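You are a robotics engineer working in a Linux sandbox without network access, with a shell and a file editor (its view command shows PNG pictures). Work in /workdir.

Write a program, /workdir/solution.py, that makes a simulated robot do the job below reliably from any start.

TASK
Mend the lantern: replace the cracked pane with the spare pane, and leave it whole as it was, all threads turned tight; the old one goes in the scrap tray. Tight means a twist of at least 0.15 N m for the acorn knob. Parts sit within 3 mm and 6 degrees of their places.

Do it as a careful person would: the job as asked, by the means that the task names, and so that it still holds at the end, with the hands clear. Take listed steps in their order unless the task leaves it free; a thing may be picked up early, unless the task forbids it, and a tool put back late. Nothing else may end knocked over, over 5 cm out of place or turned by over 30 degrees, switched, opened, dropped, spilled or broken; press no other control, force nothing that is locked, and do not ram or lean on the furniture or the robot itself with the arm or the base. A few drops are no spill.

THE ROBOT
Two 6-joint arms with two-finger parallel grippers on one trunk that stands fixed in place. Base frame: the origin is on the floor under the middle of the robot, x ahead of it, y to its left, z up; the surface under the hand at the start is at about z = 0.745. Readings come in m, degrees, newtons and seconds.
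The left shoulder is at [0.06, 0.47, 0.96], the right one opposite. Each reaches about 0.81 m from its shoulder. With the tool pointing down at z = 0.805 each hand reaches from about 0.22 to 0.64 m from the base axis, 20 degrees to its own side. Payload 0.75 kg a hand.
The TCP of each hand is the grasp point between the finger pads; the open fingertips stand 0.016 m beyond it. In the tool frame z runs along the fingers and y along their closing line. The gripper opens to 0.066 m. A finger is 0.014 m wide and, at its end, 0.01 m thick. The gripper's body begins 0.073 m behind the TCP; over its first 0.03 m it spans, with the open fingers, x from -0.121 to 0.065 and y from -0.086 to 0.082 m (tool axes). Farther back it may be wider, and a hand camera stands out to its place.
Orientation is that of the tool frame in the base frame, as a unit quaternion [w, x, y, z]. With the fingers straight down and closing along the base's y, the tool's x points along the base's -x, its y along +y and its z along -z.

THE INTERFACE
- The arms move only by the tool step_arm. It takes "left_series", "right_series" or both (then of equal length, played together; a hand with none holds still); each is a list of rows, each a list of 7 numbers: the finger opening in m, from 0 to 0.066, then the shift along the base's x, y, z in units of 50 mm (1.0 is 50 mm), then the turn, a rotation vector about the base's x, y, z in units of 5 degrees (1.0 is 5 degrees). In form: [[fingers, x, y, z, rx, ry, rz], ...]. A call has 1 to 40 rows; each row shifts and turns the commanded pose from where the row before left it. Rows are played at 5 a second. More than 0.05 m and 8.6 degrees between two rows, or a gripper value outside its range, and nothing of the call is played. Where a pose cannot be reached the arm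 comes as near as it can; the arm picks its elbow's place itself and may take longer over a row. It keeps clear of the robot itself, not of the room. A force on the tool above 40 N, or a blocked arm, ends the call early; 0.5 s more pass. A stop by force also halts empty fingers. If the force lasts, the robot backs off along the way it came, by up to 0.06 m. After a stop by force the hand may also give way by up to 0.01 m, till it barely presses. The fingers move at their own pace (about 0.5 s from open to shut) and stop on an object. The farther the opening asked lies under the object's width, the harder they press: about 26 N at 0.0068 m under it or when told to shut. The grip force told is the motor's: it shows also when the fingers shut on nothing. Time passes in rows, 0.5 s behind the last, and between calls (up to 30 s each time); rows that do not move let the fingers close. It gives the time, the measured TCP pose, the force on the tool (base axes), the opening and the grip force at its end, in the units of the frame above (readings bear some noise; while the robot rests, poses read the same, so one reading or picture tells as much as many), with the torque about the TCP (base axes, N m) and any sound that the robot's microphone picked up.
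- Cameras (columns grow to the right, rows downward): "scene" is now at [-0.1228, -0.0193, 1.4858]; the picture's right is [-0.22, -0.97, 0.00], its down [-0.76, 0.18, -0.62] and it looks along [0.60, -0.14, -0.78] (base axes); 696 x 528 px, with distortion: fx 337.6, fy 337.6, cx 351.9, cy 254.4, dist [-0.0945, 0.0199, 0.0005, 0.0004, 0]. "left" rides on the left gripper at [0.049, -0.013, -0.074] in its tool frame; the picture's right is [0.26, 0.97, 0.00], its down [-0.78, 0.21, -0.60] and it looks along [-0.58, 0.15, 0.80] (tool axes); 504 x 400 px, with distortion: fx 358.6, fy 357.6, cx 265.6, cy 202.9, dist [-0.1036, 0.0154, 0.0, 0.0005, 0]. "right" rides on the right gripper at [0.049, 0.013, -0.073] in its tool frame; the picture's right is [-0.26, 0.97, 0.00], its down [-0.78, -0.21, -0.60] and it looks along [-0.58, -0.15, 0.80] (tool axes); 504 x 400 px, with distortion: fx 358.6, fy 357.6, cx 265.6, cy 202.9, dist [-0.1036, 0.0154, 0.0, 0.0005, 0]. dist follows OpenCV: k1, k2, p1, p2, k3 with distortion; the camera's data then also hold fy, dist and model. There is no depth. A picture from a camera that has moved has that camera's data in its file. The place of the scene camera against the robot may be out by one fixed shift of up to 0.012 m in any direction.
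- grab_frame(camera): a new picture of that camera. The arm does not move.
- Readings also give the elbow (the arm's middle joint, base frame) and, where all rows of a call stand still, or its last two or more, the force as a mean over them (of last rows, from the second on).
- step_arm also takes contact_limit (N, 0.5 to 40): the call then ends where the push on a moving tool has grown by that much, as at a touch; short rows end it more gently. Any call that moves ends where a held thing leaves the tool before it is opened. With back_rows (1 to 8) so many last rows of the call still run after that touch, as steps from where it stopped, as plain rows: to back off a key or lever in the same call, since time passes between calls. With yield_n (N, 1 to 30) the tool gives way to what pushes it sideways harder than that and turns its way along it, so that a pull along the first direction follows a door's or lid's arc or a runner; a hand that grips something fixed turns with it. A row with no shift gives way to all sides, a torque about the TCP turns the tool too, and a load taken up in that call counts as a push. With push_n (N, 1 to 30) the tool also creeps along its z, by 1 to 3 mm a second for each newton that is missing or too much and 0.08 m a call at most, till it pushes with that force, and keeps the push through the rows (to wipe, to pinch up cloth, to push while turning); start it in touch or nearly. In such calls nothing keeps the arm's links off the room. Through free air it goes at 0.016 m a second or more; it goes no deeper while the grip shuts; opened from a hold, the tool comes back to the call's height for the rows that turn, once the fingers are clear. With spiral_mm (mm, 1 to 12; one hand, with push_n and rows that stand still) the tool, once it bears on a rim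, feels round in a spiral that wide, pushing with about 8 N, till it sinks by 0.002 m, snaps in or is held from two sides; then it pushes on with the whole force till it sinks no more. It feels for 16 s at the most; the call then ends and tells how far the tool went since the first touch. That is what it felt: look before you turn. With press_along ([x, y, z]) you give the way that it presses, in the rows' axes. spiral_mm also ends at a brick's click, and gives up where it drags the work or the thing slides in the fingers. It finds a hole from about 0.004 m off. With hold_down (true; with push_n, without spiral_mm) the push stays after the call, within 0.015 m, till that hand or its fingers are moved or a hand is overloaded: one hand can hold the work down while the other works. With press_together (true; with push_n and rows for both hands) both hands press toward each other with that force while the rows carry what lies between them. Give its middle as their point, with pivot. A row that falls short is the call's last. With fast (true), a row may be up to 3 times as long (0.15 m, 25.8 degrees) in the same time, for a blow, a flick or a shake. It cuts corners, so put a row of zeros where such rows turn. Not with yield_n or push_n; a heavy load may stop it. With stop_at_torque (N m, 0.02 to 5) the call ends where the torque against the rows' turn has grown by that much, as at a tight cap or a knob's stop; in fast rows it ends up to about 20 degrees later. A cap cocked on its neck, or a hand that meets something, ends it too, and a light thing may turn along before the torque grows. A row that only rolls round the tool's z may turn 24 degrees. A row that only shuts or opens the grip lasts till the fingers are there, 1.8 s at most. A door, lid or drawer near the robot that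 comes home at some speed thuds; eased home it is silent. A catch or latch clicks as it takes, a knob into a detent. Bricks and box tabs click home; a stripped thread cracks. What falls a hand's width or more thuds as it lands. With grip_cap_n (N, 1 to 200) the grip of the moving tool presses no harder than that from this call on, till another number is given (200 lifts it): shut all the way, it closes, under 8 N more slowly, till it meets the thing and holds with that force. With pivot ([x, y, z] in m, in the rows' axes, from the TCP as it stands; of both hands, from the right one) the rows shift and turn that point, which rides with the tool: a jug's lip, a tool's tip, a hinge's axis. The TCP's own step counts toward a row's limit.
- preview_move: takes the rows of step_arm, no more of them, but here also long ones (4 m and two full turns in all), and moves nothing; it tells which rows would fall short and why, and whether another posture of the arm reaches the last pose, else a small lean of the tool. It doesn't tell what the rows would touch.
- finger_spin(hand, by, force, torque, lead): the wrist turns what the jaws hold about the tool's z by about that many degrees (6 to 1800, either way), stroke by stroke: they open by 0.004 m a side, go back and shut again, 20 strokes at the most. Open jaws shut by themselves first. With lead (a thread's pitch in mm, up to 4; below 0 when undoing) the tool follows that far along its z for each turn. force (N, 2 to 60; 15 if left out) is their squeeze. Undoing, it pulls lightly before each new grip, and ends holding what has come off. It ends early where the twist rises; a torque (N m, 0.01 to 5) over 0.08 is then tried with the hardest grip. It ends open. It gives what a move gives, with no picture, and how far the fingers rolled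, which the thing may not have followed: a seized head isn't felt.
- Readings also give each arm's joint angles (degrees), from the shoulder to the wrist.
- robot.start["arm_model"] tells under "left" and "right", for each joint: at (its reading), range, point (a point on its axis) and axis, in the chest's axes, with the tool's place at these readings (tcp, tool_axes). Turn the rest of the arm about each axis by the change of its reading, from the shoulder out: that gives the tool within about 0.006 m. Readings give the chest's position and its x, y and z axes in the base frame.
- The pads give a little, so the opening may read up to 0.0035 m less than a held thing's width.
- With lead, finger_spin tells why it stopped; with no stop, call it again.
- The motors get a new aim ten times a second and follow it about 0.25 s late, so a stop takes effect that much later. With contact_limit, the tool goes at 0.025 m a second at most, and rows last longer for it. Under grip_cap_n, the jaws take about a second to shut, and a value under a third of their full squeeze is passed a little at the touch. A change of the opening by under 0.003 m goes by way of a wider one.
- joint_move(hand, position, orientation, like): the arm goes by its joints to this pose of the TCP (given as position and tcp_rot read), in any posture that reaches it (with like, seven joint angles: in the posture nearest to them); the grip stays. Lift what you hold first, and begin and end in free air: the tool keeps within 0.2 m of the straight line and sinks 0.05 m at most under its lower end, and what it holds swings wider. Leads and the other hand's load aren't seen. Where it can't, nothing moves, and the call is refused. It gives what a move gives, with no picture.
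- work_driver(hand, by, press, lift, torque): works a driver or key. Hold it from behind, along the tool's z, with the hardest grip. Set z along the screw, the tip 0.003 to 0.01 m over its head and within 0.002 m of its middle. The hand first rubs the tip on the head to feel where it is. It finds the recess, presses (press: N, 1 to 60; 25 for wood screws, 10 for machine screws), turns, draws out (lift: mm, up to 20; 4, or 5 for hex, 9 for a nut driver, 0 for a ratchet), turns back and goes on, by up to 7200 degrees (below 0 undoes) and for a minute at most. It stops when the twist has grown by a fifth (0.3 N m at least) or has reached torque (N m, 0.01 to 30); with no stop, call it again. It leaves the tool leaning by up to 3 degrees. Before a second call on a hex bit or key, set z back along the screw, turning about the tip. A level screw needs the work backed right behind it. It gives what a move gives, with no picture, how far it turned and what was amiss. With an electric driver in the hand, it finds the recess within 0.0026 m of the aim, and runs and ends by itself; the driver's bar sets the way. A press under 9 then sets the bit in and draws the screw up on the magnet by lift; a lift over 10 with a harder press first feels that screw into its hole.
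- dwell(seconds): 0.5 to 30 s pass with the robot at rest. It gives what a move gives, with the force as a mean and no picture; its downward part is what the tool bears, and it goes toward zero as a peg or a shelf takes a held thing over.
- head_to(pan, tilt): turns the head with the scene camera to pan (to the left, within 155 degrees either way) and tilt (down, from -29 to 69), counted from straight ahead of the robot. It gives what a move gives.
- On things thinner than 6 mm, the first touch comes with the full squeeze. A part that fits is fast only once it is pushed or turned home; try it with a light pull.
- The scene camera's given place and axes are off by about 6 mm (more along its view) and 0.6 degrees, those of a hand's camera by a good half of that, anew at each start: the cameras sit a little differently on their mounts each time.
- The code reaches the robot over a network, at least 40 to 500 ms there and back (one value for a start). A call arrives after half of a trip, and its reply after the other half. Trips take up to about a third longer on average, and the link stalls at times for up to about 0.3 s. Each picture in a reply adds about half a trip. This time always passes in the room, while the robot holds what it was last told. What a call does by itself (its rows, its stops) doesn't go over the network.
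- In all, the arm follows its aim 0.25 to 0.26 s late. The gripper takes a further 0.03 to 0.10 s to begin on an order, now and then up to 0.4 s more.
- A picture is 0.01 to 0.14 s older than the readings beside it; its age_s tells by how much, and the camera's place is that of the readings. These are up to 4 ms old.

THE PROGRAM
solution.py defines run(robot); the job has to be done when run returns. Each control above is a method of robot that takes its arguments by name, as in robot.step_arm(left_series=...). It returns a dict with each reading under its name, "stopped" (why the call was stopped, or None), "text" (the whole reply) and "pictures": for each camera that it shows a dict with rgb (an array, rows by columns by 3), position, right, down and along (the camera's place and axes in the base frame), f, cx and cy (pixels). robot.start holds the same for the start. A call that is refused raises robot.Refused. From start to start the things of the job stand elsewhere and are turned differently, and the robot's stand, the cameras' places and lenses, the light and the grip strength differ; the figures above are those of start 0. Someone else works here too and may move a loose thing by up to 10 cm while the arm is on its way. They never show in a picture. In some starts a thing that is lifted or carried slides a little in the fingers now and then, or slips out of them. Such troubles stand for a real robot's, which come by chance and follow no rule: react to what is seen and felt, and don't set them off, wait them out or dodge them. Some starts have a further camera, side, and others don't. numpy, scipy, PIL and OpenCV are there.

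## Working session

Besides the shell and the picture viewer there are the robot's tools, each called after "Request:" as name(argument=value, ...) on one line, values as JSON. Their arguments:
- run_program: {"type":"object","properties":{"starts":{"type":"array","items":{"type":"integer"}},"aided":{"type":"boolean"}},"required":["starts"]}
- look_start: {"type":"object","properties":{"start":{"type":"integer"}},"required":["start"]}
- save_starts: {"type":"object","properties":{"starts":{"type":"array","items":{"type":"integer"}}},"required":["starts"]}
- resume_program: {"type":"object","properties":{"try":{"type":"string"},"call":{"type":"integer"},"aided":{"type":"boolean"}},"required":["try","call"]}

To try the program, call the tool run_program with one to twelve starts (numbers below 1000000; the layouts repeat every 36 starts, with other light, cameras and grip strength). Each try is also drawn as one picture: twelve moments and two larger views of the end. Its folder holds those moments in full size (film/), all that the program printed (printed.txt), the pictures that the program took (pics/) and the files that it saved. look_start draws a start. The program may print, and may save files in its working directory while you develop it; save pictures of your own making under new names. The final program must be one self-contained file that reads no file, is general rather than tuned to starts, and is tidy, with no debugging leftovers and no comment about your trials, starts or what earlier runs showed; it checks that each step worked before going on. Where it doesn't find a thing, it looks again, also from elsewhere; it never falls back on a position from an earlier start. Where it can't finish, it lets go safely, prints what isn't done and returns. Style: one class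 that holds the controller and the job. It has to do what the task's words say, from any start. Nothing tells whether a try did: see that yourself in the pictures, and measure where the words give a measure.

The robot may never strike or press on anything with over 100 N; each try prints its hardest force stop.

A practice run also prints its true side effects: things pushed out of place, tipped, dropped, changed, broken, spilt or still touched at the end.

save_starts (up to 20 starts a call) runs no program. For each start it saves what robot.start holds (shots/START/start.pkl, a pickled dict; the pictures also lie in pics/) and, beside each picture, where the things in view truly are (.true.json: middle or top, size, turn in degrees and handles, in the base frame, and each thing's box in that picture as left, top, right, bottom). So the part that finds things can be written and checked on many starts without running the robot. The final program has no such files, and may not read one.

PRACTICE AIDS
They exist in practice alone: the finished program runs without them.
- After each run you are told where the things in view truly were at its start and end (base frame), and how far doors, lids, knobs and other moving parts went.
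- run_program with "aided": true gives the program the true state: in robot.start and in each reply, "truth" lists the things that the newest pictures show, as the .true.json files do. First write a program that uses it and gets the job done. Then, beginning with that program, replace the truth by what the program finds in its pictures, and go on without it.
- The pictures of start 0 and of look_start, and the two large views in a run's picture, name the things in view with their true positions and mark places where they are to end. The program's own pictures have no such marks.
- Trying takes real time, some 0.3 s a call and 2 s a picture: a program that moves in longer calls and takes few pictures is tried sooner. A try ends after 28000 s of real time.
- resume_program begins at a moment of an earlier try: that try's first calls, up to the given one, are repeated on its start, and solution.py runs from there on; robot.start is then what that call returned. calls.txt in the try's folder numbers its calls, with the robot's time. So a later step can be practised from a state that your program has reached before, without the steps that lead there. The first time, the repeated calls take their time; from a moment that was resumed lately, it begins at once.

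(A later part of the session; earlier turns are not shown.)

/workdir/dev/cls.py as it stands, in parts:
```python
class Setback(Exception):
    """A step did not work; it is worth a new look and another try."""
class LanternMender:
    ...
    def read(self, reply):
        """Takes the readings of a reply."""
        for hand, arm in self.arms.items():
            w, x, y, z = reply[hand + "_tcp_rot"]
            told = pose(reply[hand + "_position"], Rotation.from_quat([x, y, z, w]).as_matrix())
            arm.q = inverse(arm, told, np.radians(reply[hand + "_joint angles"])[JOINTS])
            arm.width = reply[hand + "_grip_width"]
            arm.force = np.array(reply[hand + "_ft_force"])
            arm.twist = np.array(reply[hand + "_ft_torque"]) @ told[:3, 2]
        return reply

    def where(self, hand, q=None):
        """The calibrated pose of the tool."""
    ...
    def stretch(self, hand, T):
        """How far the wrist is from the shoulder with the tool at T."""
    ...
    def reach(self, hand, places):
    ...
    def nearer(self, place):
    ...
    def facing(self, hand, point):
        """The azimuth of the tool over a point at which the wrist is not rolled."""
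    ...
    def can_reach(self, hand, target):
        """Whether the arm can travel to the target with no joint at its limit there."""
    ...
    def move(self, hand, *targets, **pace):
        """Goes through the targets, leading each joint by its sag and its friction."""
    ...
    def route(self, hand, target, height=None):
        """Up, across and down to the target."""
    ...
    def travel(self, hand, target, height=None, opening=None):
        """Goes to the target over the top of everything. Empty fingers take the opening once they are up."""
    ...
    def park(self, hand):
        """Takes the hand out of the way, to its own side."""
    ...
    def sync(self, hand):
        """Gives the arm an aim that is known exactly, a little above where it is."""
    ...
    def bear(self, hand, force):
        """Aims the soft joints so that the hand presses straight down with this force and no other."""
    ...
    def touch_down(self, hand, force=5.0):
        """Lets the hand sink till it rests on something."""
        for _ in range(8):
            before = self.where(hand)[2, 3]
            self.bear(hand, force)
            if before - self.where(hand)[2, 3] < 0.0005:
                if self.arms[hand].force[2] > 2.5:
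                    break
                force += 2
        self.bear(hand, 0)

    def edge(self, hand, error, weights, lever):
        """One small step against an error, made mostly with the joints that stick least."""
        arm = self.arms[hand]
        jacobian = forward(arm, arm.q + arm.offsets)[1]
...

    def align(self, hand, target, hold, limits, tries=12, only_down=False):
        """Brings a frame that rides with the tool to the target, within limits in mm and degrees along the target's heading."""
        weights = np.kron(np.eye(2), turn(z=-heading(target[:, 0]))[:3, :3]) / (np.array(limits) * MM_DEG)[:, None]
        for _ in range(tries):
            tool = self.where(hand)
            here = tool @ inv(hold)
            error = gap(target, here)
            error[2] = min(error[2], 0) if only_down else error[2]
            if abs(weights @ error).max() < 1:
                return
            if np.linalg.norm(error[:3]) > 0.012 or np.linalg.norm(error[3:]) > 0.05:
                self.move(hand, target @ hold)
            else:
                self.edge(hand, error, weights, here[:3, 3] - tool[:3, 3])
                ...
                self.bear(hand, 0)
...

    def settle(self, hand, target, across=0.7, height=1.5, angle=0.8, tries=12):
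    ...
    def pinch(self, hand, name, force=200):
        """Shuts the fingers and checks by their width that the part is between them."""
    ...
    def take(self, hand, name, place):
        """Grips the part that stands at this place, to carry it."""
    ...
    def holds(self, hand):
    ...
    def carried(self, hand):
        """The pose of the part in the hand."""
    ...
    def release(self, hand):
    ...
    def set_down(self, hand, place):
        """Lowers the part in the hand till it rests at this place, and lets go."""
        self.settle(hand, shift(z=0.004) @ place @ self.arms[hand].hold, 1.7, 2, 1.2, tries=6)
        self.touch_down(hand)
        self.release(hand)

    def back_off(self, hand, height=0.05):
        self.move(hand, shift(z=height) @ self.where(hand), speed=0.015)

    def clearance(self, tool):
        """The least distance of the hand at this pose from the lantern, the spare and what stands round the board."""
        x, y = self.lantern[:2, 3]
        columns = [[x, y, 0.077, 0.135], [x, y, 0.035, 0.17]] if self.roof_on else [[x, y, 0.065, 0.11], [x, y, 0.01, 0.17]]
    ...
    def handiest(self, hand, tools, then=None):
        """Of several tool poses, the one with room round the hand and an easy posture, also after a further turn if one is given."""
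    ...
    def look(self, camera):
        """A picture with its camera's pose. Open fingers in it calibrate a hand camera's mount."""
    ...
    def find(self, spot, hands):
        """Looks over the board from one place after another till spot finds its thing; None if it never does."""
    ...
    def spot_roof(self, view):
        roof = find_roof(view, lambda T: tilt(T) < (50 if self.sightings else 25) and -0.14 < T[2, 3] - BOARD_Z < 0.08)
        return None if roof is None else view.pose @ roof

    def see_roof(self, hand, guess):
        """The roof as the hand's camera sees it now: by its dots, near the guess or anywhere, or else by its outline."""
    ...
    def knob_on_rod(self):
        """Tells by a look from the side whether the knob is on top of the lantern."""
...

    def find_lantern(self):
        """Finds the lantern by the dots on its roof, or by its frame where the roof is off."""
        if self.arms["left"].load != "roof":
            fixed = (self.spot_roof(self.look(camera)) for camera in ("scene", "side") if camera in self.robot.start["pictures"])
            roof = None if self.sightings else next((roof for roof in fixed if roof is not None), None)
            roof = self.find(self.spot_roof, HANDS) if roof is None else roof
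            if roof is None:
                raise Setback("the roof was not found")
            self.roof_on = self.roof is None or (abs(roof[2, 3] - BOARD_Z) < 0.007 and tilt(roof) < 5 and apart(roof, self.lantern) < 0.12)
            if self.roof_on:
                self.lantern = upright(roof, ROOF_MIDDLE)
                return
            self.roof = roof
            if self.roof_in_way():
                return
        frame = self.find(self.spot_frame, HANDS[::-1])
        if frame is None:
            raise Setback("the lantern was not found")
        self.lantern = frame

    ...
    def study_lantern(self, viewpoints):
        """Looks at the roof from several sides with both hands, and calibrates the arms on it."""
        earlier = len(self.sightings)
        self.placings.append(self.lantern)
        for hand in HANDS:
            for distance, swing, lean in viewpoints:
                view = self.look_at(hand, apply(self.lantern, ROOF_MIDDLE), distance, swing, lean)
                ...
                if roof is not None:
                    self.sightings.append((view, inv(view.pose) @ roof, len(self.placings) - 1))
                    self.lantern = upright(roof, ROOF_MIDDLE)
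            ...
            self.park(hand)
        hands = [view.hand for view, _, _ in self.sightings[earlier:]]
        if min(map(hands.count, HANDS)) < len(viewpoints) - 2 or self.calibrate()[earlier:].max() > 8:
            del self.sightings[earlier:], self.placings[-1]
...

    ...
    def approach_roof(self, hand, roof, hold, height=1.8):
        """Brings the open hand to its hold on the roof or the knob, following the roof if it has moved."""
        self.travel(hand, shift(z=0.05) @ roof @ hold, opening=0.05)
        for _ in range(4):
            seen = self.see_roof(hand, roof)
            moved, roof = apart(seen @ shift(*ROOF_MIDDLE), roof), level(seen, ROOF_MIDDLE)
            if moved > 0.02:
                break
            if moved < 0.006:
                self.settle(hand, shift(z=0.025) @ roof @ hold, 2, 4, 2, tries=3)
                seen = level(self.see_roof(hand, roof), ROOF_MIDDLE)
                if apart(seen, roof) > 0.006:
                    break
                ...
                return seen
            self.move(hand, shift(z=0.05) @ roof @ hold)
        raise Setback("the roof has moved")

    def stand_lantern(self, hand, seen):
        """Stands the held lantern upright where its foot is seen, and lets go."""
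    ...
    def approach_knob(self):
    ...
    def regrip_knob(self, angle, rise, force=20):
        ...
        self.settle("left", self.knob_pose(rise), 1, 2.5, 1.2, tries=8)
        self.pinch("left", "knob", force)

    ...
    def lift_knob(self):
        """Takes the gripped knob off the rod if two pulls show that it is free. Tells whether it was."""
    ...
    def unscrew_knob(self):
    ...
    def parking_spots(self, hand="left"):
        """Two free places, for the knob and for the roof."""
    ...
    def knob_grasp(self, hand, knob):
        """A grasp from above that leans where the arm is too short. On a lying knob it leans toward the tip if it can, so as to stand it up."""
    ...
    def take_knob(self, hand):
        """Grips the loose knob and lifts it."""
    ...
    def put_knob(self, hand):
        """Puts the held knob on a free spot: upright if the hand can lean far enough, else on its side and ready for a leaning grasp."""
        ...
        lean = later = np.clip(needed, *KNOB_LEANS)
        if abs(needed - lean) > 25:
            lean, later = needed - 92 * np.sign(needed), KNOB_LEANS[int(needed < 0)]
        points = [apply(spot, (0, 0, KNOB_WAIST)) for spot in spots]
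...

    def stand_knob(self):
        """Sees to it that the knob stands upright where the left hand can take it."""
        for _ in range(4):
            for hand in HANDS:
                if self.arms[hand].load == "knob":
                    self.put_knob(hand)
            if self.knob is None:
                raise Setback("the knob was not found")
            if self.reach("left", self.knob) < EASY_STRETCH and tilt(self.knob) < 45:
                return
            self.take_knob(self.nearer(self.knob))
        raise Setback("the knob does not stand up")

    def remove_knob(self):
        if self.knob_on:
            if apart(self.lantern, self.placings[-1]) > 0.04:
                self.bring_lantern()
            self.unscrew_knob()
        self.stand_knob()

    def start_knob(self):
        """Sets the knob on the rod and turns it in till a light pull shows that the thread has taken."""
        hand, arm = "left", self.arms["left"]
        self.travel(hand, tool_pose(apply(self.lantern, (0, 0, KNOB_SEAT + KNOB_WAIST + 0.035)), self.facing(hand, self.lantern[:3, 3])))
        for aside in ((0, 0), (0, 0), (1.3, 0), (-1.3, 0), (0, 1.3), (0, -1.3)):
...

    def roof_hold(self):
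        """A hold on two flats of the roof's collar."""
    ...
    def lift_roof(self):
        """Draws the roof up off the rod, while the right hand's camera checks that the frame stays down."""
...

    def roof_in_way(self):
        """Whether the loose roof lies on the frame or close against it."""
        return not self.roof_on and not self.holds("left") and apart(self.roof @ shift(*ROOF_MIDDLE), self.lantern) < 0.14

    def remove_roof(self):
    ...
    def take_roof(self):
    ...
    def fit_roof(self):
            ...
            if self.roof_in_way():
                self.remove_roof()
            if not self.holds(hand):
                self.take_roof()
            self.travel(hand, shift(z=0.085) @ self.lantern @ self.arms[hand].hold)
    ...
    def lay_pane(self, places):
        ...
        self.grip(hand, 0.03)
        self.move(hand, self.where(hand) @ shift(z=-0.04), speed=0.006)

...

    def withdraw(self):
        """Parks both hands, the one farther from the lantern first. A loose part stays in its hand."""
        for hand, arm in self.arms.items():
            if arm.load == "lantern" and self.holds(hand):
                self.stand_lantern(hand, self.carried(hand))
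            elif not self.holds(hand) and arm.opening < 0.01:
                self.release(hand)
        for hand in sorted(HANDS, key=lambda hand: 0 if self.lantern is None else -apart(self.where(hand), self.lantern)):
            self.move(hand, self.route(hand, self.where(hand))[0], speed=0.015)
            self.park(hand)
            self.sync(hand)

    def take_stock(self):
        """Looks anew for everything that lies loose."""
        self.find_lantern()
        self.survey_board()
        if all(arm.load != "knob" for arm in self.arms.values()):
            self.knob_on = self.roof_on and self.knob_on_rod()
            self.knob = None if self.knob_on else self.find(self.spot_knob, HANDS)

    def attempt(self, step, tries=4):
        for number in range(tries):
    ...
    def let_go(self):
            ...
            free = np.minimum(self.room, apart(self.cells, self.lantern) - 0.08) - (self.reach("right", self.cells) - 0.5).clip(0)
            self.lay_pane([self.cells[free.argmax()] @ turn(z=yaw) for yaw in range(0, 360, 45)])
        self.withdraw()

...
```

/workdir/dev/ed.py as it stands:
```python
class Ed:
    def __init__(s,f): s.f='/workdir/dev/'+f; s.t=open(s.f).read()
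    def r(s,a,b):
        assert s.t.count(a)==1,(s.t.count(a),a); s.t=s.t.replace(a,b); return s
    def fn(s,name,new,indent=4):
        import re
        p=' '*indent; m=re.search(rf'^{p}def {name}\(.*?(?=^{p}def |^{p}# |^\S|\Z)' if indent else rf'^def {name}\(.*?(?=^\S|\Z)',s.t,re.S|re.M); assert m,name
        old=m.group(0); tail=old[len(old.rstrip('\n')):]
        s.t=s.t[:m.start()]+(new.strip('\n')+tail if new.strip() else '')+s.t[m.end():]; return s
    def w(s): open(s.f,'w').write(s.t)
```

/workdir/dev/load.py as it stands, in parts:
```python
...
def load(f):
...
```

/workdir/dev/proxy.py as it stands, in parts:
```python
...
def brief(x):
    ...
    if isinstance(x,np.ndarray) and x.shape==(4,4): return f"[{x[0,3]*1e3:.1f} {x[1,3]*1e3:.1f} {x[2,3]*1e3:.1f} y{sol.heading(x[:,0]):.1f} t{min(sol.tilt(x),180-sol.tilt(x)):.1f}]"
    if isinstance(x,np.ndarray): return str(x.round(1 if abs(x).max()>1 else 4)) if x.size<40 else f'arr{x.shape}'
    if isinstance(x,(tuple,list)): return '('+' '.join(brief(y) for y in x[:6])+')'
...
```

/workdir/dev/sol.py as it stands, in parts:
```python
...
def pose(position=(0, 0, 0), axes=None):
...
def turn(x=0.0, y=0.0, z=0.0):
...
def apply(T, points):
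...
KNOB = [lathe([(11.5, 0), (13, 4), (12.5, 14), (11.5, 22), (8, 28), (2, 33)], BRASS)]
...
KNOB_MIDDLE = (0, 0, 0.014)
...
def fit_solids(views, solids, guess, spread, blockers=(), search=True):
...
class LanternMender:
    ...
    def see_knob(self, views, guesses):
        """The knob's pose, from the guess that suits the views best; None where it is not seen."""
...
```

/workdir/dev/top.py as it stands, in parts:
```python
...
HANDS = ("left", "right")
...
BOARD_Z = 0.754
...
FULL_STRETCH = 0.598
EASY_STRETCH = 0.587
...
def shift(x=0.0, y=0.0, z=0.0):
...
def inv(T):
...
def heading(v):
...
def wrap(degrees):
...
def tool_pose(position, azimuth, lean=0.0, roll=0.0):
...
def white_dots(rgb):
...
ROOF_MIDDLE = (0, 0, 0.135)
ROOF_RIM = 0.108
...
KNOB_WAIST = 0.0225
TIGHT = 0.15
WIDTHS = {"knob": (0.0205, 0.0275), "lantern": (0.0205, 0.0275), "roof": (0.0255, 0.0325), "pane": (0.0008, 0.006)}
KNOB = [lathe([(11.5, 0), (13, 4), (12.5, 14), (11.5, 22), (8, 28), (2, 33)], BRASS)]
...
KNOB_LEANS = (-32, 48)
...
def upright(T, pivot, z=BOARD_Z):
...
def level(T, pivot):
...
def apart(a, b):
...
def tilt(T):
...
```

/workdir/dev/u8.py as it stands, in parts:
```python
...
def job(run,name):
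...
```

```bash
cd /workdir; dev/fin 053
```

```text
--- 053_start101 ['Not done: lift off the roof; put the cracked pane in the scrap tray; slide the spare pane in; put the roof back on; screw the knob on tight; put the lantern back where it stood']
remove_roof #262 injected drop of roof 1 0.05 @ g < remove_roof 
       frame [328, -6, 838] y-122.0 t0 roof [385, 61, 831] y-121.0 t66 knob [343, 171, 770] y157.0 t0
take_stock #295 the roof was not found @ find_lantern < take_stock 
       frame [328, -6, 838] y-122.0 t0 roof [385, 61, 831] y-121.0 t66 knob [343, 171, 770] y157.0 t0
take_stock #327 the roof was not found @ find_lantern < take_stock 
       frame [328, -6, 838] y-122.0 t0 roof [385, 61, 831] y-121.0 t66 knob [343, 171, 770] y157.0 t0
take_stock #359 the roof was not found @ find_lantern < take_stock 
       frame [328, -6, 838] y-122.0 t0 roof [385, 61, 831] y-121.0 t66 knob [343, 171, 770] y157.0 t0
--- 053_start102 ['Not done: lift off the roof; put the cracked pane in the scrap tray; slide the spare pane in; put the roof back on; screw the knob on tight; put the lantern back where it stood']
remove_roof #233 injected drop of roof 1 0.2 @ g < remove_roof 
       frame [452, 92, 838] y-121.0 t0 roof [557, 269, 782] y16.0 t150 knob [408, 258, 770] y141.0 t0
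take_stock #266 the roof was not found @ find_lantern < take_stock 
       frame [452, 92, 838] y-121.0 t0 roof [557, 269, 782] y16.0 t150 knob [408, 258, 770] y141.0 t0
take_stock #298 the roof was not found @ find_lantern < take_stock 
       frame [452, 92, 838] y-121.0 t0 roof [557, 269, 782] y16.0 t150 knob [408, 258, 770] y141.0 t0
take_stock #330 the roof was not found @ find_lantern < take_stock 
       frame [452, 92, 838] y-121.0 t0 roof [557, 269, 782] y16.0 t150 knob [408, 258, 770] y141.0 t0
--- 053_start103 ['Not done: unscrew the knob; lift off the roof; put the cracked pane in the scrap tray; slide the spare pane in; put the roof back on; screw the knob on tight; put the lantern back where it stood']
remove_knob #185 the hand meets something on its way @ align < settle < set_down < put_knob < stand_knob < remove_knob 
       frame [390, 55, 838] y-119.0 t0 roof [390, 55, 887] y-119.0 t0 knob [371, 230, 771] y165.0 t3
remove_knob #209 the hand meets something on its way @ align < settle < set_down < put_knob < stand_knob < remove_knob 
       frame [390, 55, 838] y-119.0 t0 roof [390, 55, 887] y-119.0 t0 knob [375, 232, 771] y159.0 t1
remove_knob #233 the hand meets something on its way @ align < settle < set_down < put_knob < stand_knob < remove_knob 
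       frame [390, 55, 838] y-119.0 t0 roof [390, 55, 887] y-119.0 t0 knob [375, 234, 771] y158.0 t0
remove_knob #257 the hand meets something on its way @ align < settle < set_down < put_knob < stand_knob < remove_knob 
       frame [390, 55, 838] y-119.0 t0 roof [390, 55, 887] y-119.0 t0 knob [374, 234, 771] y158.0 t0
let_go #266 the hand meets something on its way @ align < settle < set_down < put_knob < let_go 
       frame [390, 55, 838] y-119.0 t0 roof [390, 55, 887] y-119.0 t0 knob [374, 233, 771] y158.0 t0
let_go #296 the hand meets something on its way @ align < settle < set_down < put_knob < let_go 
       frame [390, 55, 838] y-119.0 t0 roof [390, 55, 887] y-119.0 t0 knob [377, 231, 771] y158.0 t0
--- 053_start104 ['The lantern is mended.']
fit_roof #370 the held thing left the tool @ play < move < travel < g < fit_roof 
       frame [386, 56, 838] y-115.0 t0 roof [512, 200, 779] y-115.0 t0 knob [317, 237, 770] y-170.0 t0
fit_roof #433 injected drop of roof 2 0.35 @ g < fit_roof 
       frame [386, 56, 838] y-115.0 t0 roof [469, 157, 786] y-114.0 t6 knob [317, 237, 770] y-170.0 t0
--- 053_start105 ['Not done: find the lantern, the spare pane and the tray; bring the lantern within reach of both hands; unscrew the knob; lift off the roof; put the cracked pane in the scrap tray; slide the spare pane in; put the roof back on; screw the knob on tight; put the lantern back where it stood']
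survey #31 ValueError('zero-size array to reduction operation maximum which has no identity @ _amax < brief < g < study_la 
       frame [507, 106, 838] y-106.0 t0 roof [507, 106, 887] y-106.0 t0 knob [507, 106, 928] y-106.0 t0
survey #68 ValueError('zero-size array to reduction operation maximum which has no identity @ _amax < brief < g < study_la 
       frame [507, 106, 838] y-106.0 t0 roof [507, 106, 887] y-106.0 t0 knob [507, 106, 928] y-106.0 t0
survey #105 ValueError('zero-size array to reduction operation maximum which has no identity @ _amax < brief < g < study_l 
       frame [507, 106, 838] y-106.0 t0 roof [507, 106, 887] y-106.0 t0 knob [507, 106, 928] y-106.0 t0
survey #142 ValueError('zero-size array to reduction operation maximum which has no identity @ _amax < brief < g < study_l 
       frame [507, 106, 838] y-106.0 t0 roof [507, 106, 887] y-106.0 t0 knob [507, 106, 928] y-106.0 t0
--- 053_start106 ['Not done: put the roof back on; screw the knob on tight; put the lantern back where it stood']
fit_roof #363 injected drop of roof 2 0.9 @ g < fit_roof 
       frame [392, 53, 838] y-114.0 t0 roof [437, 127, 831] y-105.0 t67 knob [361, 238, 770] y136.0 t0
take_stock #396 the roof was not found @ find_lantern < take_stock 
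       frame [392, 53, 838] y-114.0 t0 roof [437, 127, 831] y-105.0 t67 knob [361, 238, 770] y136.0 t0
take_stock #428 the roof was not found @ find_lantern < take_stock 
       frame [392, 53, 838] y-114.0 t0 roof [437, 127, 831] y-105.0 t67 knob [361, 238, 770] y136.0 t0
take_stock #460 the roof was not found @ find_lantern < take_stock 
       frame [392, 53, 838] y-114.0 t0 roof [437, 127, 831] y-105.0 t67 knob [361, 238, 770] y136.0 t0
--- 053_start107 ['Not done: unscrew the knob; lift off the roof; put the cracked pane in the scrap tray; slide the spare pane in; put the roof back on; screw the knob on tight; put the lantern back where it stood']
remove_knob #173 injected drop of knob 1 0.0 @ g < put_knob < stand_knob < remove_knob 
       frame [338, 7, 838] y-117.0 t0 roof [337, 7, 887] y-117.0 t0 knob [293, 111, 766] y-7.0 t93
remove_knob #222 the fingers did not close on the knob @ pinch < take < take_knob < stand_knob < remove_knob 
       frame [338, 7, 838] y-117.0 t0 roof [337, 7, 887] y-117.0 t0 knob [303, 92, 766] y91.0 t93
remove_knob #272 the fingers did not close on the knob @ pinch < take < take_knob < stand_knob < remove_knob 
       frame [336, -3, 838] y-116.0 t0 roof [336, -2, 887] y-116.0 t0 knob [300, 93, 766] y97.0 t91
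remove_knob #315 the fingers did not close on the knob @ pinch < take < take_knob < stand_knob < remove_knob 
       frame [336, -3, 838] y-116.0 t0 roof [336, -2, 887] y-115.0 t0 knob [299, 93, 766] y93.0 t92
--- 053_start108 ['Not done: unscrew the knob; lift off the roof; put the cracked pane in the scrap tray; slide the spare pane in; put the roof back on; screw the knob on tight; put the lantern back where it stood']
remove_knob #207 injected drop of knob 1 0.25 @ g < put_knob < stand_knob < remove_knob 
       frame [437, 62, 838] y-125.0 t0 roof [437, 63, 887] y-125.0 t0 knob [415, 149, 766] y-172.0 t93
remove_knob #262 the fingers did not close on the knob @ pinch < take < take_knob < stand_knob < remove_knob 
       frame [439, 54, 838] y-125.0 t0 roof [439, 55, 887] y-125.0 t0 knob [418, 140, 766] y-169.0 t93
remove_knob #324 the hand meets something on its way @ align < settle < set_down < put_knob < stand_knob < remove_knob 
       frame [439, 54, 838] y-125.0 t0 roof [438, 54, 887] y-124.0 t0 knob [370, 258, 771] y164.0 t0
take_stock #333 the held thing left the tool @ play < move < travel < g < look_at < find < find_lantern < take_stock 
       frame [439, 54, 838] y-125.0 t0 roof [438, 54, 887] y-124.0 t0 knob [81, -336, 46] y30.0 t143
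--- 053_start109 ['The lantern is mended.']
remove_knob #176 injected drop of knob 1 0.6 @ g < put_knob < stand_knob < remove_knob 
       frame [380, 55, 838] y-119.0 t0 roof [379, 54, 887] y-119.0 t0 knob [344, 158, 770] y129.0 t0
fit_knob #420 the force on the tool passed its limit at 54 N (the readings are from after the stop) @ play < move < travel 
       frame [380, 52, 838] y-118.0 t0 roof [381, 51, 887] y-116.0 t0 knob [344, 157, 770] y129.0 t0
fit_knob #454 the force on the tool passed its limit at 40 N (the readings are from after the stop) @ play < move < align  
       frame [383, 47, 838] y-118.0 t0 roof [383, 47, 889] y-116.0 t2 knob [345, 156, 770] y129.0 t0
fit_knob #497 the hand meets something on its way @ align < settle < take_knob < fit_knob 
       frame [391, 36, 838] y-121.0 t0 roof [390, 35, 888] y-121.0 t1 knob [345, 156, 770] y129.0 t0
--- 053_start110 ['The lantern is mended.']
fit_knob #431 injected drop of knob 2 0.1 @ g < start_knob < fit_knob 
       frame [331, 3, 838] y-117.0 t0 roof [331, 2, 887] y-117.0 t0 knob [315, 169, 770] y168.0 t0
--- 053_start111 ['Not done: screw the knob on tight; put the lantern back where it stood']
bring_lantern #51 the held thing left the tool @ play < move < carry_lantern < bring_lantern 
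       frame [429, 60, 838] y-116.0 t0 roof [429, 60, 887] y-116.0 t0 knob [429, 60, 928] y-116.0 t0
fit_knob #500 the held thing left the tool @ play < move < g < start_knob < fit_knob 
       frame [425, 69, 838] y-110.0 t0 roof [425, 70, 887] y-109.0 t0 knob [520, 358, 757] y132.0 t93
fit_knob #548 the fingers did not close on the knob @ pinch < take < take_knob < stand_knob < fit_knob 
       frame [425, 69, 838] y-110.0 t0 roof [425, 70, 887] y-109.0 t0 knob [520, 360, 757] y138.0 t101
fit_knob #591 the fingers did not close on the knob @ pinch < take < take_knob < stand_knob < fit_knob 
       frame [425, 69, 838] y-110.0 t0 roof [425, 70, 887] y-109.0 t0 knob [520, 358, 757] y134.0 t93
fit_knob #633 the fingers did not close on the knob @ pinch < take < take_knob < stand_knob < fit_knob 
       frame [425, 69, 838] y-110.0 t0 roof [425, 70, 887] y-109.0 t0 knob [519, 357, 757] y135.0 t94
--- 053_start112 ['The lantern is mended.']
remove_knob #168 the held thing left the tool @ play < move < travel < g < put_knob < stand_knob < remove_knob 
       frame [399, 35, 838] y-122.0 t0 roof [399, 36, 887] y-122.0 t0 knob [367, 209, 771] y133.0 t1
fit_roof #383 the held thing left the tool @ play < move < back_off < take_roof < fit_roof 
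       frame [397, 34, 838] y-122.0 t0 roof [493, 183, 779] y-124.0 t0 knob [367, 209, 770] y133.0 t0
fit_knob #490 injected drop of knob 2 0.95 @ g < start_knob < fit_knob 
       frame [397, 34, 838] y-122.0 t0 roof [397, 34, 887] y-122.0 t0 knob [361, 142, 766] y155.0 t93
```

```bash
cd /workdir; dev/rg 053_start103 165 185 110; dev/rg 053_start105 0 31 100 | grep -v "^#[0-9]* [LR] " | tr '\n' ' '; cd runs/053_start105;  python3 ../../dev/sheet.py /workdir/dev/a.png 4 380 $(ls c00*_*.png c01*_*.png c02[0-9]_*.png | awk 'NR%2==1' | head -8)
```

```text
#165 L 2 p=390.4 55.8 938.9 F=5 -6 -0 Tz=-0.01 w=45.7 gf=0
#166 L 2 p=390.1 55.9 939.3 F=5 -7 -1 Tz=0.0 w=45.7 gf=0
#167 L 2 p=389.3 56.5 938.1 F=8 -10 0 Tz=0.03 w=45.7 gf=0
#168 L 2 p=388.8 56.2 938.4 F=5 -7 -0 Tz=-0.01 w=45.7 gf=0
#169 L 2 grip_cap_n=20 p=388.6 56.2 938.7 F=1 -2 -0 Tz=0.0 w=23.7 gf=18
#170 L 4 p=388.8 56.4 938.5 F=4 -5 8 Tz=-0.04 w=23.6 gf=18
#171 L 22 p=389.1 57.1 938.4 F=-2 1 4 Tz=-0.01 w=23.6 gf=18
#172 L 4 p=389.2 56.9 938.4 F=-0 1 1 Tz=-0.04 w=23.6 gf=18
#173 pic left
  > stroke = False
#174 L 2 p=388.7 57.8 944.2 F=-4 4 -3 Tz=-0.02 w=23.6 gf=17
#175 L 2 p=389.2 56.8 949.2 F=-5 6 -3 Tz=-0.02 w=23.6 gf=17
#176 pic left
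  > knob_holds = False
#177 L 2 p=389.0 56.9 956.6 F=-1 0 -1 Tz=-0.02 w=23.6 gf=18
#178 L 2 p=388.4 57.5 957.7 F=-1 1 -2 Tz=-0.01 w=23.6 gf=17
#179 pic left
  > knob_holds = False
#180 L 2 grip_cap_n=200 p=388.4 57.5 955.7 F=7 -9 1 Tz=-0.02 w=23.5 gf=32
#181 L 3 p=388.1 58.7 978.8 F=-3 4 -3 Tz=0.0 w=23.5 gf=32
#182 L 11 p=388.6 57.7 980.0 F=0 0 -0 Tz=0.0 w=23.3 gf=32
  > parking_spots = ([370.0 235.0 754.0 y0.0 t0.0] [510.0 195.0 754.0 y0.0 t0.0])
#183 L 17 p=370.2 231.0 799.7 F=1 -1 2 Tz=0.03 w=23.0 gf=31
#184 L 2 p=371.3 231.7 782.6 F=-5 2 21 Tz=0.05 w=22.9 gf=30
#185 L 4 p=371.6 231.3 782.8 F=0 1 1 Tz=0.05 w=22.9 gf=30
!! remove_knob #185 Setback('the hand meets something on its way') @ align < settle < set_down < put_knob < st
remove knob: the hand meets something on its way
#5 pic scene #7 pic left #9 pic left #11 pic left #13 pic left #15 pic left #17 pic left #20 pic right #22 pic right #24 pic right #26 pic right #28 pic right #30 pic right   > calibrate = [770.7 769.4 770.8 771.2 766.  768.9 746.6 746.5 747.3 750.3 749.4 747.5] !! survey #31 ValueError('zero-size array to reduction operation maximum which has no identity') @ _ survey: zero-size array to reduction operation maximum which has no identity 
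```

View /workdir/dev/a.png

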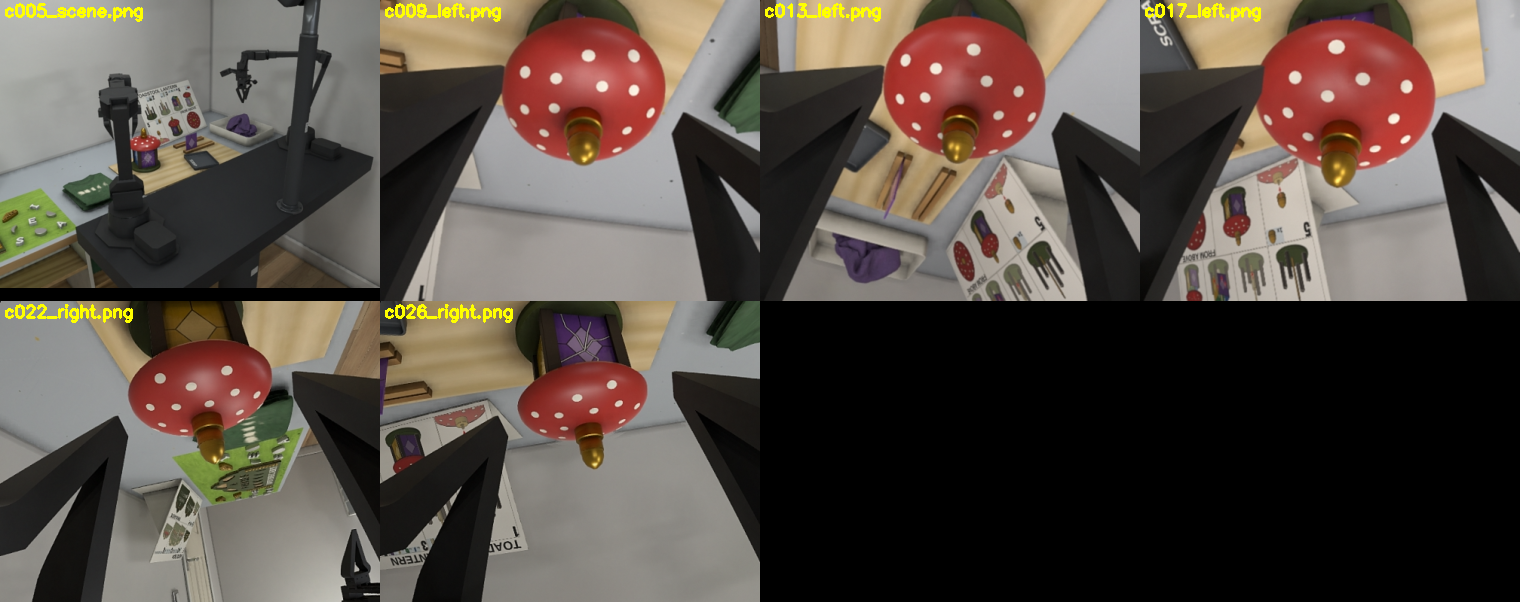

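```bash
cd /workdir; for r in "107 200 222" "108 235 262" "111 527 548"; do set -- $r; dev/rg 053_start$1 $2 $3 100 | grep "knob_grasp\|study_knob\|pic\|!!" | tr '\n' ' '; echo;  dev/rg 053_start$1 $(($3-3)) $3 100 | head -4; done; cd runs;  python3 ../dev/sheet.py /workdir/dev/a.png 3 420 $(ls 053_start107/c2[01]*_left.png | tail -1) $(ls 053_start108/c2[45]*_left.png | tail -1) $(ls 053_start111/c5[34]*_left.png | tail -1)
```

```text
#200 pic left #202 pic left #204 pic left #206 pic left   > study_knob = [295.4 96.9 768.5 y-90.0 t88.0]   > knob_grasp = [295.4 116.3 776.9 y90.0 t48.0] #209 pic left #212 pic left !! remove_knob #222 Setback('the fingers did not close on the knob') @ pinch < take < take_knob < st 
#219 L 2 p=299.0 129.3 787.9 F=0 -0 -2 Tz=-0.04 w=50.1 gf=0
#220 L 2 p=298.5 129.2 787.9 F=-0 -1 -2 Tz=0.04 w=50.1 gf=0
#221 L 2 p=298.2 129.9 787.2 F=-0 1 -2 Tz=0.01 w=50.1 gf=0
#222 L 2 grip_cap_n=200 p=299.0 130.0 787.5 F=0 -1 -2 Tz=-0.05 w=0.1 gf=22
#237 pic left #239 pic left #241 pic left #243 pic left   > study_knob = [415.3 131.4 768.0 y-90.0 t88.0]   > knob_grasp = [415.3 150.8 776.4 y90.0 t48.0] #246 pic left #250 pic left !! remove_knob #262 Setback('the fingers did not close on the knob') @ pinch < take < take_knob < st 
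#259 L 2 p=404.8 159.8 779.4 F=1 -1 -4 Tz=0.12 w=50.0 gf=0
#260 L 2 p=405.2 160.2 779.9 F=1 -1 -5 Tz=0.11 w=50.0 gf=0
#261 L 2 p=405.5 159.9 780.3 F=1 -1 -5 Tz=0.1 w=50.0 gf=0
#262 L 2 grip_cap_n=200 p=408.8 161.6 783.4 F=2 -1 -2 Tz=0.03 w=0.0 gf=26
#527 pic left #529 pic left #531 pic left   > study_knob = [506.9 346.6 761.4 y-135.0 t88.0]   > knob_grasp = [516.8 351.5 770.1 y-90.0 t45.0] #534 pic left #538 pic left !! fit_knob #548 Setback('the fingers did not close on the knob') @ pinch < take < take_knob < stand 
#545 L 2 p=526.1 345.8 770.0 F=-11 5 2 Tz=-0.14 w=49.8 gf=0
#546 L 2 p=525.8 345.7 768.6 F=-11 6 3 Tz=-0.11 w=49.8 gf=0
#547 L 2 p=526.2 345.8 768.0 F=-11 6 3 Tz=-0.09 w=49.8 gf=0
#548 L 2 grip_cap_n=200 p=526.9 345.5 769.4 F=-3 1 4 Tz=-0.02 w=29.9 gf=28
```

View /workdir/dev/a.png

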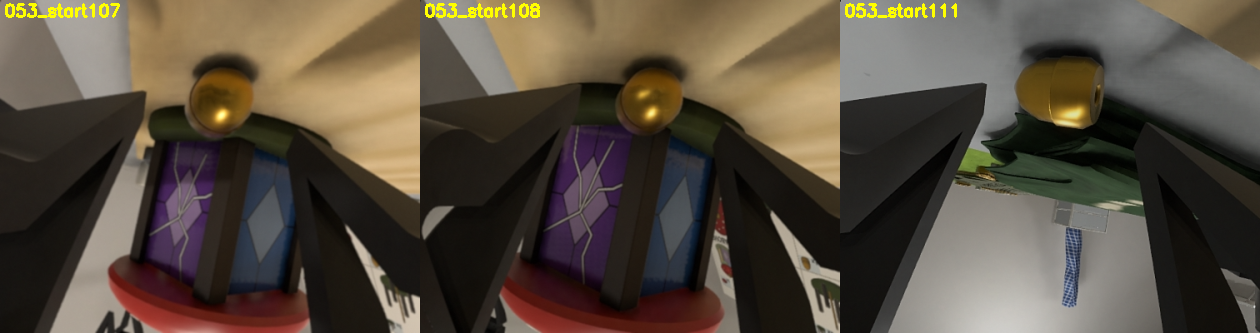

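```bash
cd /workdir/dev; cat > u9.py <<'EOF'
from u8 import *
from proxy import brief
for run,st,ns in (('053_start107','remove_knob_207',(209,212)),('053_start108','remove_knob_244',(246,250)),('053_start111','fit_knob_532',(534,538))):
    j=job(run,st); k=j.knob; print(run,'study mid',apply(k,KNOB_MIDDLE).round(4))
    for n in ns:
        v=load(f'/workdir/runs/{run}/c{n}_left.pkl'); t=[t for t in v.truth if 'knob' in t['name']][0]
        k2=j.see_knob([v],[turn(z=y)@k for y in (0,-7,7,-14,14)]); k3,q=fit_solids([v],KNOB,k,[2,2,2,1,1,.1])
        print(n,'true',t['centre'],'est',apply(k2,KNOB_MIDDLE).round(4),'plain',apply(k3,KNOB_MIDDLE).round(4),round(q,2),'tool',brief(v.tool),'cam z',v.pose[2,3].round(3)); k=k2
EOF
python3 u9.py
```

```text
053_start107 study mid [0.2954 0.1109 0.768 ]
209 true [0.293, 0.111, 0.766] est [0.2952 0.1177 0.7706] plain [0.2956 0.1097 0.7663] 0.53 tool [294.2 149.1 802.7 y90.5 t47.9] cam z 0.815
212 true [0.293, 0.111, 0.766] est [0.2938 0.1251 0.7738] plain [0.2946 0.116  0.7698] 0.36 tool [291.1 142.2 795.1 y96.8 t47.9] cam z 0.807
053_start108 study mid [0.4153 0.1454 0.7675]
246 true [0.415, 0.149, 0.766] est [0.4132 0.1519 0.7698] plain [0.4143 0.1457 0.7666] 0.67 tool [412.4 185.8 804.4 y91.1 t47.8] cam z 0.821
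250 true [0.415, 0.149, 0.766] est [0.4109 0.1569 0.7724] plain [0.4135 0.1487 0.7685] 0.39 tool [408.9 176.0 792.5 y96.5 t47.8] cam z 0.808
053_start111 study mid [0.5168 0.3565 0.7609]
534 true [0.52, 0.358, 0.757] est [0.5179 0.3526 0.7614] plain [0.517  0.3572 0.7576] 0.93 tool [514.9 321.4 800.4 y-90.2 t45.1] cam z 0.817
538 true [0.52, 0.358, 0.757] est [0.5208 0.3524 0.7589] plain [0.5199 0.3547 0.7608] 0.34 tool [522.4 331.3 786.7 y-75.4 t45.1] cam z 0.803
```

```bash
cd /workdir/dev; cp cls.py cls_v6.py; cp top.py top_v6.py; cat > e.py <<'EOF'
from ed import Ed
e=Ed('top.py')
e.r('WIDTHS = {"knob": (0.0205, 0.0275),','WIDTHS = {"knob": (0.0205, 0.034),')
e.w()
e=Ed('cls.py')
# contact while setting down
e.r('''    def align(self, hand, target, hold, limits, tries=12, only_down=False):
        """Brings a frame that rides with the tool to the target, within limits in mm and degrees along the target's heading."""''',
'''    def align(self, hand, target, hold, limits, tries=12, only_down=False, may_touch=False):
        """Brings a frame that rides with the tool to the target, within limits in mm and degrees along the target's heading."""''')
e.r('''                self.bear(hand, 0)
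                raise Setback("the hand meets something on its way")
''','''                self.bear(hand, 0)
                if may_touch:
                    return
                raise Setback("the hand meets something on its way")
''')
e.r('''        self.settle(hand, shift(z=0.004) @ place @ self.arms[hand].hold, 1.7, 2, 1.2, tries=6)
        self.touch_down(hand)
''','''        for rise, tries in ((0.011, 2), (0.004, 5)):
            self.align(hand, shift(z=rise) @ place @ self.arms[hand].hold, np.eye(4), [1.7, 1.7, 2, 1.2, 1.2, 1.2], tries, may_touch=True)
        self.touch_down(hand)
''')
e.r('''        self.move(hand, shift(z=height) @ self.where(hand), speed=0.015)
''','''        self.move(hand, shift(z=height) @ self.where(hand), speed=0.015)

    def draw_back(self, hand, distance):
        self.move(hand, self.where(hand) @ shift(z=-distance), speed=0.012)
''')
e.r('''        self.move(hand, self.where(hand) @ shift(z=-0.04), speed=0.006)''','''        self.draw_back(hand, 0.04)''')
e.r("speed=0.012)\n\n    def clearance","speed=0.007)\n\n    def clearance")
# survey
e.r('''        earlier = len(self.sightings)
        self.placings.append(self.lantern)
''','''        earlier = len(self.sightings)
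''')
e.r("roof, len(self.placings) - 1))","roof, len(self.placings)))")
e.r('''        hands = [view.hand for view, _, _ in self.sightings[earlier:]]
''','''        self.placings.append(self.lantern)
        hands = [view.hand for view, _, _ in self.sightings[earlier:]]
''')
e.r("(50 if self.sightings else 25)","(25 if self.roof is None else 85)")
e.fn('find_lantern','''    def find_lantern(self):
        """Finds the roof by its dots, and the frame by its outline where the roof is off."""
        fixed = (self.spot_roof(self.look(camera)) for camera in ("scene", "side") if camera in self.robot.start["pictures"])
        roof = next((roof for roof in fixed if roof is not None), None) if self.lantern is None else None
        roof = self.find(self.spot_roof, HANDS) if roof is None else roof
        if roof is None:
            raise Setback("the roof was not found")
        self.roof_on = self.roof is None or (abs(roof[2, 3] - BOARD_Z) < 0.007 and tilt(roof) < 5)
        if self.roof_on:
            self.lantern = upright(roof, ROOF_MIDDLE)
            return
        self.roof = roof
        frame = self.lantern if self.roof_in_way() else self.find(self.spot_frame, HANDS[::-1])
        if frame is None:
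            raise Setback("the lantern was not found")
        self.lantern = frame
''')
# knob
e.r('''        self.pinch("left", "knob", force)''','''        self.pinch("left", "lantern", force)''')
e.fn('knob_grasp','''    def knob_grasp(self, hand, knob, leans):
        """A grasp that leans no more than reach and room ask for. On a lying knob it leans toward the tip if it can, so as to stand it up."""
        if tilt(knob) < 45:
            waist = apply(knob, (0, 0, KNOB_WAIST))
            choices = [[tool_pose(waist, self.facing(hand, waist) + swing, lean) for swing in range(-135, 136, 15)] for lean in leans]
        else:
            ways = [zip((180, 0), KNOB_LEANS)]
            ways += [[(about, lean) for about in (skew, -skew, 180 + skew, 180 - skew)] for skew in (0, 15, 30, 45) for lean in leans]
            choices = [[tool_pose(apply(knob, KNOB_MIDDLE), heading(knob[:, 2]) + about, lean) @ shift(-0.003, 0, -0.01) for about, lean in way] for way in ways]
        grasps = [self.handiest(hand, tools) for tools in choices]
        merits = [(self.stretch(hand, T) < FULL_STRETCH and self.can_reach(hand, T)) + min(self.clearance(T), 0.005) for T in grasps]
        return grasps[np.argmax(merits - 0.0012 * np.arange(len(grasps)))]
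''')
e.fn('take_knob','''    def take_knob(self, hand, leans):
        """Grips the loose knob and lifts it. Only views from well above it correct its place."""
        arm, hold = self.arms[hand], inv(self.knob) @ self.knob_grasp(hand, self.knob, leans)
        self.travel(hand, self.knob @ hold @ shift(z=-0.045), opening=0.05)
        for distance in (0.025, 0.0):
            view = self.look(hand)
            knob = self.see_knob([view], [turn(z=yaw) @ self.knob for yaw in ((0,) if tilt(self.knob) < 45 else (0, -7, 7, -14, 14))])
            steep = view.pose[2, 2] < -0.55
            if knob is None or apart(knob, self.knob) > (0.015 if steep else 0.03):
                raise Setback("the knob has moved")
            self.knob = knob if steep else self.knob
            self.settle(hand, self.knob @ hold @ shift(z=-distance), 0.7 + 40 * distance, 1.5 + 60 * distance)
        self.take(hand, "knob", self.knob)
        arm.hold = arm.hold @ shift(y=apply(inv(arm.hold), KNOB_MIDDLE)[1])
        self.knob = None
        self.back_off(hand, 0.012)
        self.draw_back(hand, 0.03)
''')
e.r("        if abs(needed - lean) > 25:\n","        if abs(needed - lean) > 25 or abs(hold[2, 1]) > 0.35:\n")
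e.fn('stand_knob','''    def stand_knob(self):
        """Sees to it that the knob stands upright where the left hand can take it from straight above."""
        for number in range(5):
            if self.knob is None:
                raise Setback("the knob was not found")
            handy = self.reach("left", self.knob) < EASY_STRETCH and apart(self.knob, self.lantern) > 0.14
            if tilt(self.knob) < 45 and (handy or number):
                return
            hand = self.nearer(self.knob)
            self.take_knob(hand, (0, 15, 30, 45))
            self.put_knob(hand)
        raise Setback("the knob does not stand up")
''')
e.r('''            self.unscrew_knob()
        self.stand_knob()
''','''            self.unscrew_knob()
            self.put_knob("left")
        self.stand_knob()
''')
e.r('''        if self.knob_on:
            self.approach_knob()
            self.regrip_knob(160, 0.003)
            self.lift_knob()
        if not self.knob_on:
            self.stand_knob()
            self.take_knob("left")
            self.start_knob()
''','''        if self.knob_on:
            self.approach_knob()
            self.regrip_knob(160, 0.003)
            self.lift_knob()
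        else:
            self.stand_knob()
            self.take_knob("left", (0,))
        if self.holds("left"):
            self.start_knob()
''')
# roof
e.r('''        self.travel(hand, shift(z=0.05) @ roof @ hold, opening=0.05)''','''        self.travel(hand, roof @ shift(z=0.05) @ hold, opening=0.05)''')
e.r("self.settle(hand, shift(z=0.025) @ roof @ hold, 2, 4, 2, tries=3)","self.settle(hand, roof @ shift(z=0.025) @ hold, 2, 4, 2, tries=3)")
e.r("self.move(hand, shift(z=0.05) @ roof @ hold)","self.move(hand, roof @ shift(z=0.05) @ hold)")
e.r('''            moved, roof = apart(seen @ shift(*ROOF_MIDDLE), roof), level(seen, ROOF_MIDDLE)
''','''            moved, roof = apart(seen @ shift(*ROOF_MIDDLE), roof @ shift(*ROOF_MIDDLE)), level(seen, ROOF_MIDDLE)
''')
e.r("if apart(seen, roof) > 0.006:","if apart(seen @ shift(*ROOF_MIDDLE), roof @ shift(*ROOF_MIDDLE)) > 0.006:")
e.fn('roof_hold','''    def roof_hold(self, flat=None):
        """A hold on two flats of the roof's collar; unless told, on those that suit the roof's place on the frame."""
        if flat is None:
            flat = (self.facing("left", self.lantern[:3, 3]) - heading(self.lantern[:, 0])) // 45
        return tool_pose((0, 0, 0.153), 45 * (flat + 0.5), 12) @ shift(z=-0.0095)
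''')
e.fn('roof_in_way','''    def roof_in_way(self):
        """Whether the loose roof lies on the frame or close against it."""
        return not self.roof_on and apart(self.roof @ shift(*ROOF_MIDDLE), self.lantern) < 0.14
''')
e.fn('remove_roof','''    def put_roof(self):
        """Puts the held roof on a free spot."""
        hand, arm = "left", self.arms["left"]
        spot = shift(z=-ROOF_RIM) @ self.parking_spots()[1]
        places = [spot @ turn(z=heading(self.lantern[:, 0]) + yaw) for yaw in (0, 45, -45, 90, -90, 135, -135, 180)]
        place = next((T for T in places if abs(wrap(heading((T @ arm.hold)[:, 0]) - self.facing(hand, spot[:3, 3]))) < 70), places[0])
        self.travel(hand, shift(z=0.03) @ place @ arm.hold)
        arm.hold = inv(self.see_roof(hand, self.carried(hand))) @ self.where(hand)
        self.set_down(hand, place)
        self.back_off(hand)
        self.roof = self.see_roof(hand, place)
        self.park(hand)

    def remove_roof(self):
        """Gets the roof off the frame and onto a free spot, also where it has fallen askew or lies too far off."""
        hand = "left"
        if self.roof_on:
            self.lift_roof()
        elif self.roof_in_way() or tilt(self.roof) > 10:
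            roof = level(self.roof, ROOF_MIDDLE)
            grasp = self.handiest(hand, [roof @ self.roof_hold(flat) for flat in range(8)])
            self.take(hand, "roof", self.approach_roof(hand, roof, inv(roof) @ grasp))
            self.back_off(hand, 0.04)
        if self.holds(hand):
            self.put_roof()
''')
e.r('''            if self.roof_in_way():
                self.remove_roof()
            if not self.holds(hand):
                self.take_roof()
''','''            self.remove_roof()
            self.take_roof()
''')
e.r(", also where it has fallen askew or lies too far off.",", also where it has fallen askew.")
e.fn('withdraw','''    def withdraw(self):
        """Frees and parks both hands, the one farther from the lantern first. Only a pane stays in its hand."""
        for hand, arm in self.arms.items():
            if arm.load == "lantern" and self.holds(hand):
                self.stand_lantern(hand, self.carried(hand))
            elif not self.holds(hand) and arm.opening < 0.01:
                self.release(hand)
        for hand in sorted(HANDS, key=lambda hand: 0 if self.lantern is None else -apart(self.where(hand), self.lantern)):
            self.move(hand, self.route(hand, self.where(hand))[0], speed=0.015)
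            if self.arms[hand].load == "knob":
                self.put_knob(hand)
            if self.arms[hand].load == "roof":
                self.put_roof()
            self.park(hand)
            self.sync(hand)
''')
e.r('''        if all(arm.load != "knob" for arm in self.arms.values()):
            self.knob_on = self.roof_on and self.knob_on_rod()
            self.knob = None if self.knob_on else self.find(self.spot_knob, HANDS)
''','''        self.knob_on = self.roof_on and self.knob_on_rod()
        self.knob = None if self.knob_on else self.find(self.spot_knob, HANDS)
''')
e.r("def attempt(self, step, tries=4):","def attempt(self, step, tries=6):")
e.r('''        for hand, arm in self.arms.items():
            if arm.load == "knob":
                self.put_knob(hand)
        if self.arms["left"].load == "roof":
            self.remove_roof()
''','')
e.r('''range(0, 360, 45)])
        self.withdraw()''','''range(0, 360, 45)])
            self.park("right")''')
e.w()
EOF
python3 e.py; ./mk; sed -i 's/x.round(1 if abs(x).max()>1 else 4)/x.round(1 if abs(x).max(initial=0)>1 else 4)/' proxy.py; cat > u9.py <<'EOF'
from u8 import *
from proxy import brief
for run,st,a,b in (('053_start101','remove_roof',268,295),('053_start106','fit_roof',368,396),('053_start102','remove_roof',238,266)):
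    j=job(run,st); j.roof=np.eye(4); print(run)
    for f in sorted(glob.glob(f'/workdir/runs/{run}/c*.pkl')):
        if 'calls' in f or not a<=int(f.split('/c')[-1][:3])<=b: continue
        v=load(f); r=j.spot_roof(v); print(f[-13:-4],len(white_dots(v.rgb)),None if r is None else (apply(r,ROOF_MIDDLE).round(3),round(tilt(r))),end='; ')
        if r is not None: R=r
    j.roof_on=False; g=j.handiest('left',[R@j.roof_hold(f) for f in range(8)]); print('\n',brief(g),j.can_reach('left',g),j.clearance(g))
EOF
python3 u9.py
```

```text
053_start101
c271_left 12 (array([0.39 , 0.064, 0.832]), 65); c273_left 11 (array([0.389, 0.064, 0.832]), 65); c275_left 7 (array([0.389, 0.065, 0.832]), 65); c277_left 6 (array([0.389, 0.064, 0.832]), 65); c279_left 10 (array([0.389, 0.064, 0.832]), 65); c281_left 8 (array([0.39 , 0.062, 0.833]), 65); 284_right 0 None; 286_right 1 None; 288_right 2 None; 290_right 16 None; 292_right 0 None; 294_right 5 None; 
 [401.1 83.4 844.8 y169.0 t61.4] True 0.03588461356289745
053_start106
c372_left 15 (array([0.442, 0.128, 0.832]), 67); c374_left 12 None; c376_left 5 (array([0.443, 0.128, 0.834]), 67); c378_left 1 None; c380_left 9 (array([0.443, 0.128, 0.832]), 67); c382_left 12 (array([0.442, 0.129, 0.831]), 67); 385_right 7 None; 387_right 2 None; 389_right 15 None; 391_right 21 None; 393_right 0 None; 395_right 9 None; 
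 [450.9 152.4 840.8 y159.4 t71.1] True 0.026400285163922604
053_start102
c242_left 1 None; c244_left 1 None; c246_left 0 None; c248_left 0 None; c250_left 0 None; c252_left 0 None; 255_right 1 None; 257_right 0 None; 259_right 9 None; 261_right 15 None; 263_right 0 None; 265_right 2 None; 
 [450.8 151.8 842.2 y177.7 t61.9] True 0.008750165540063932
```

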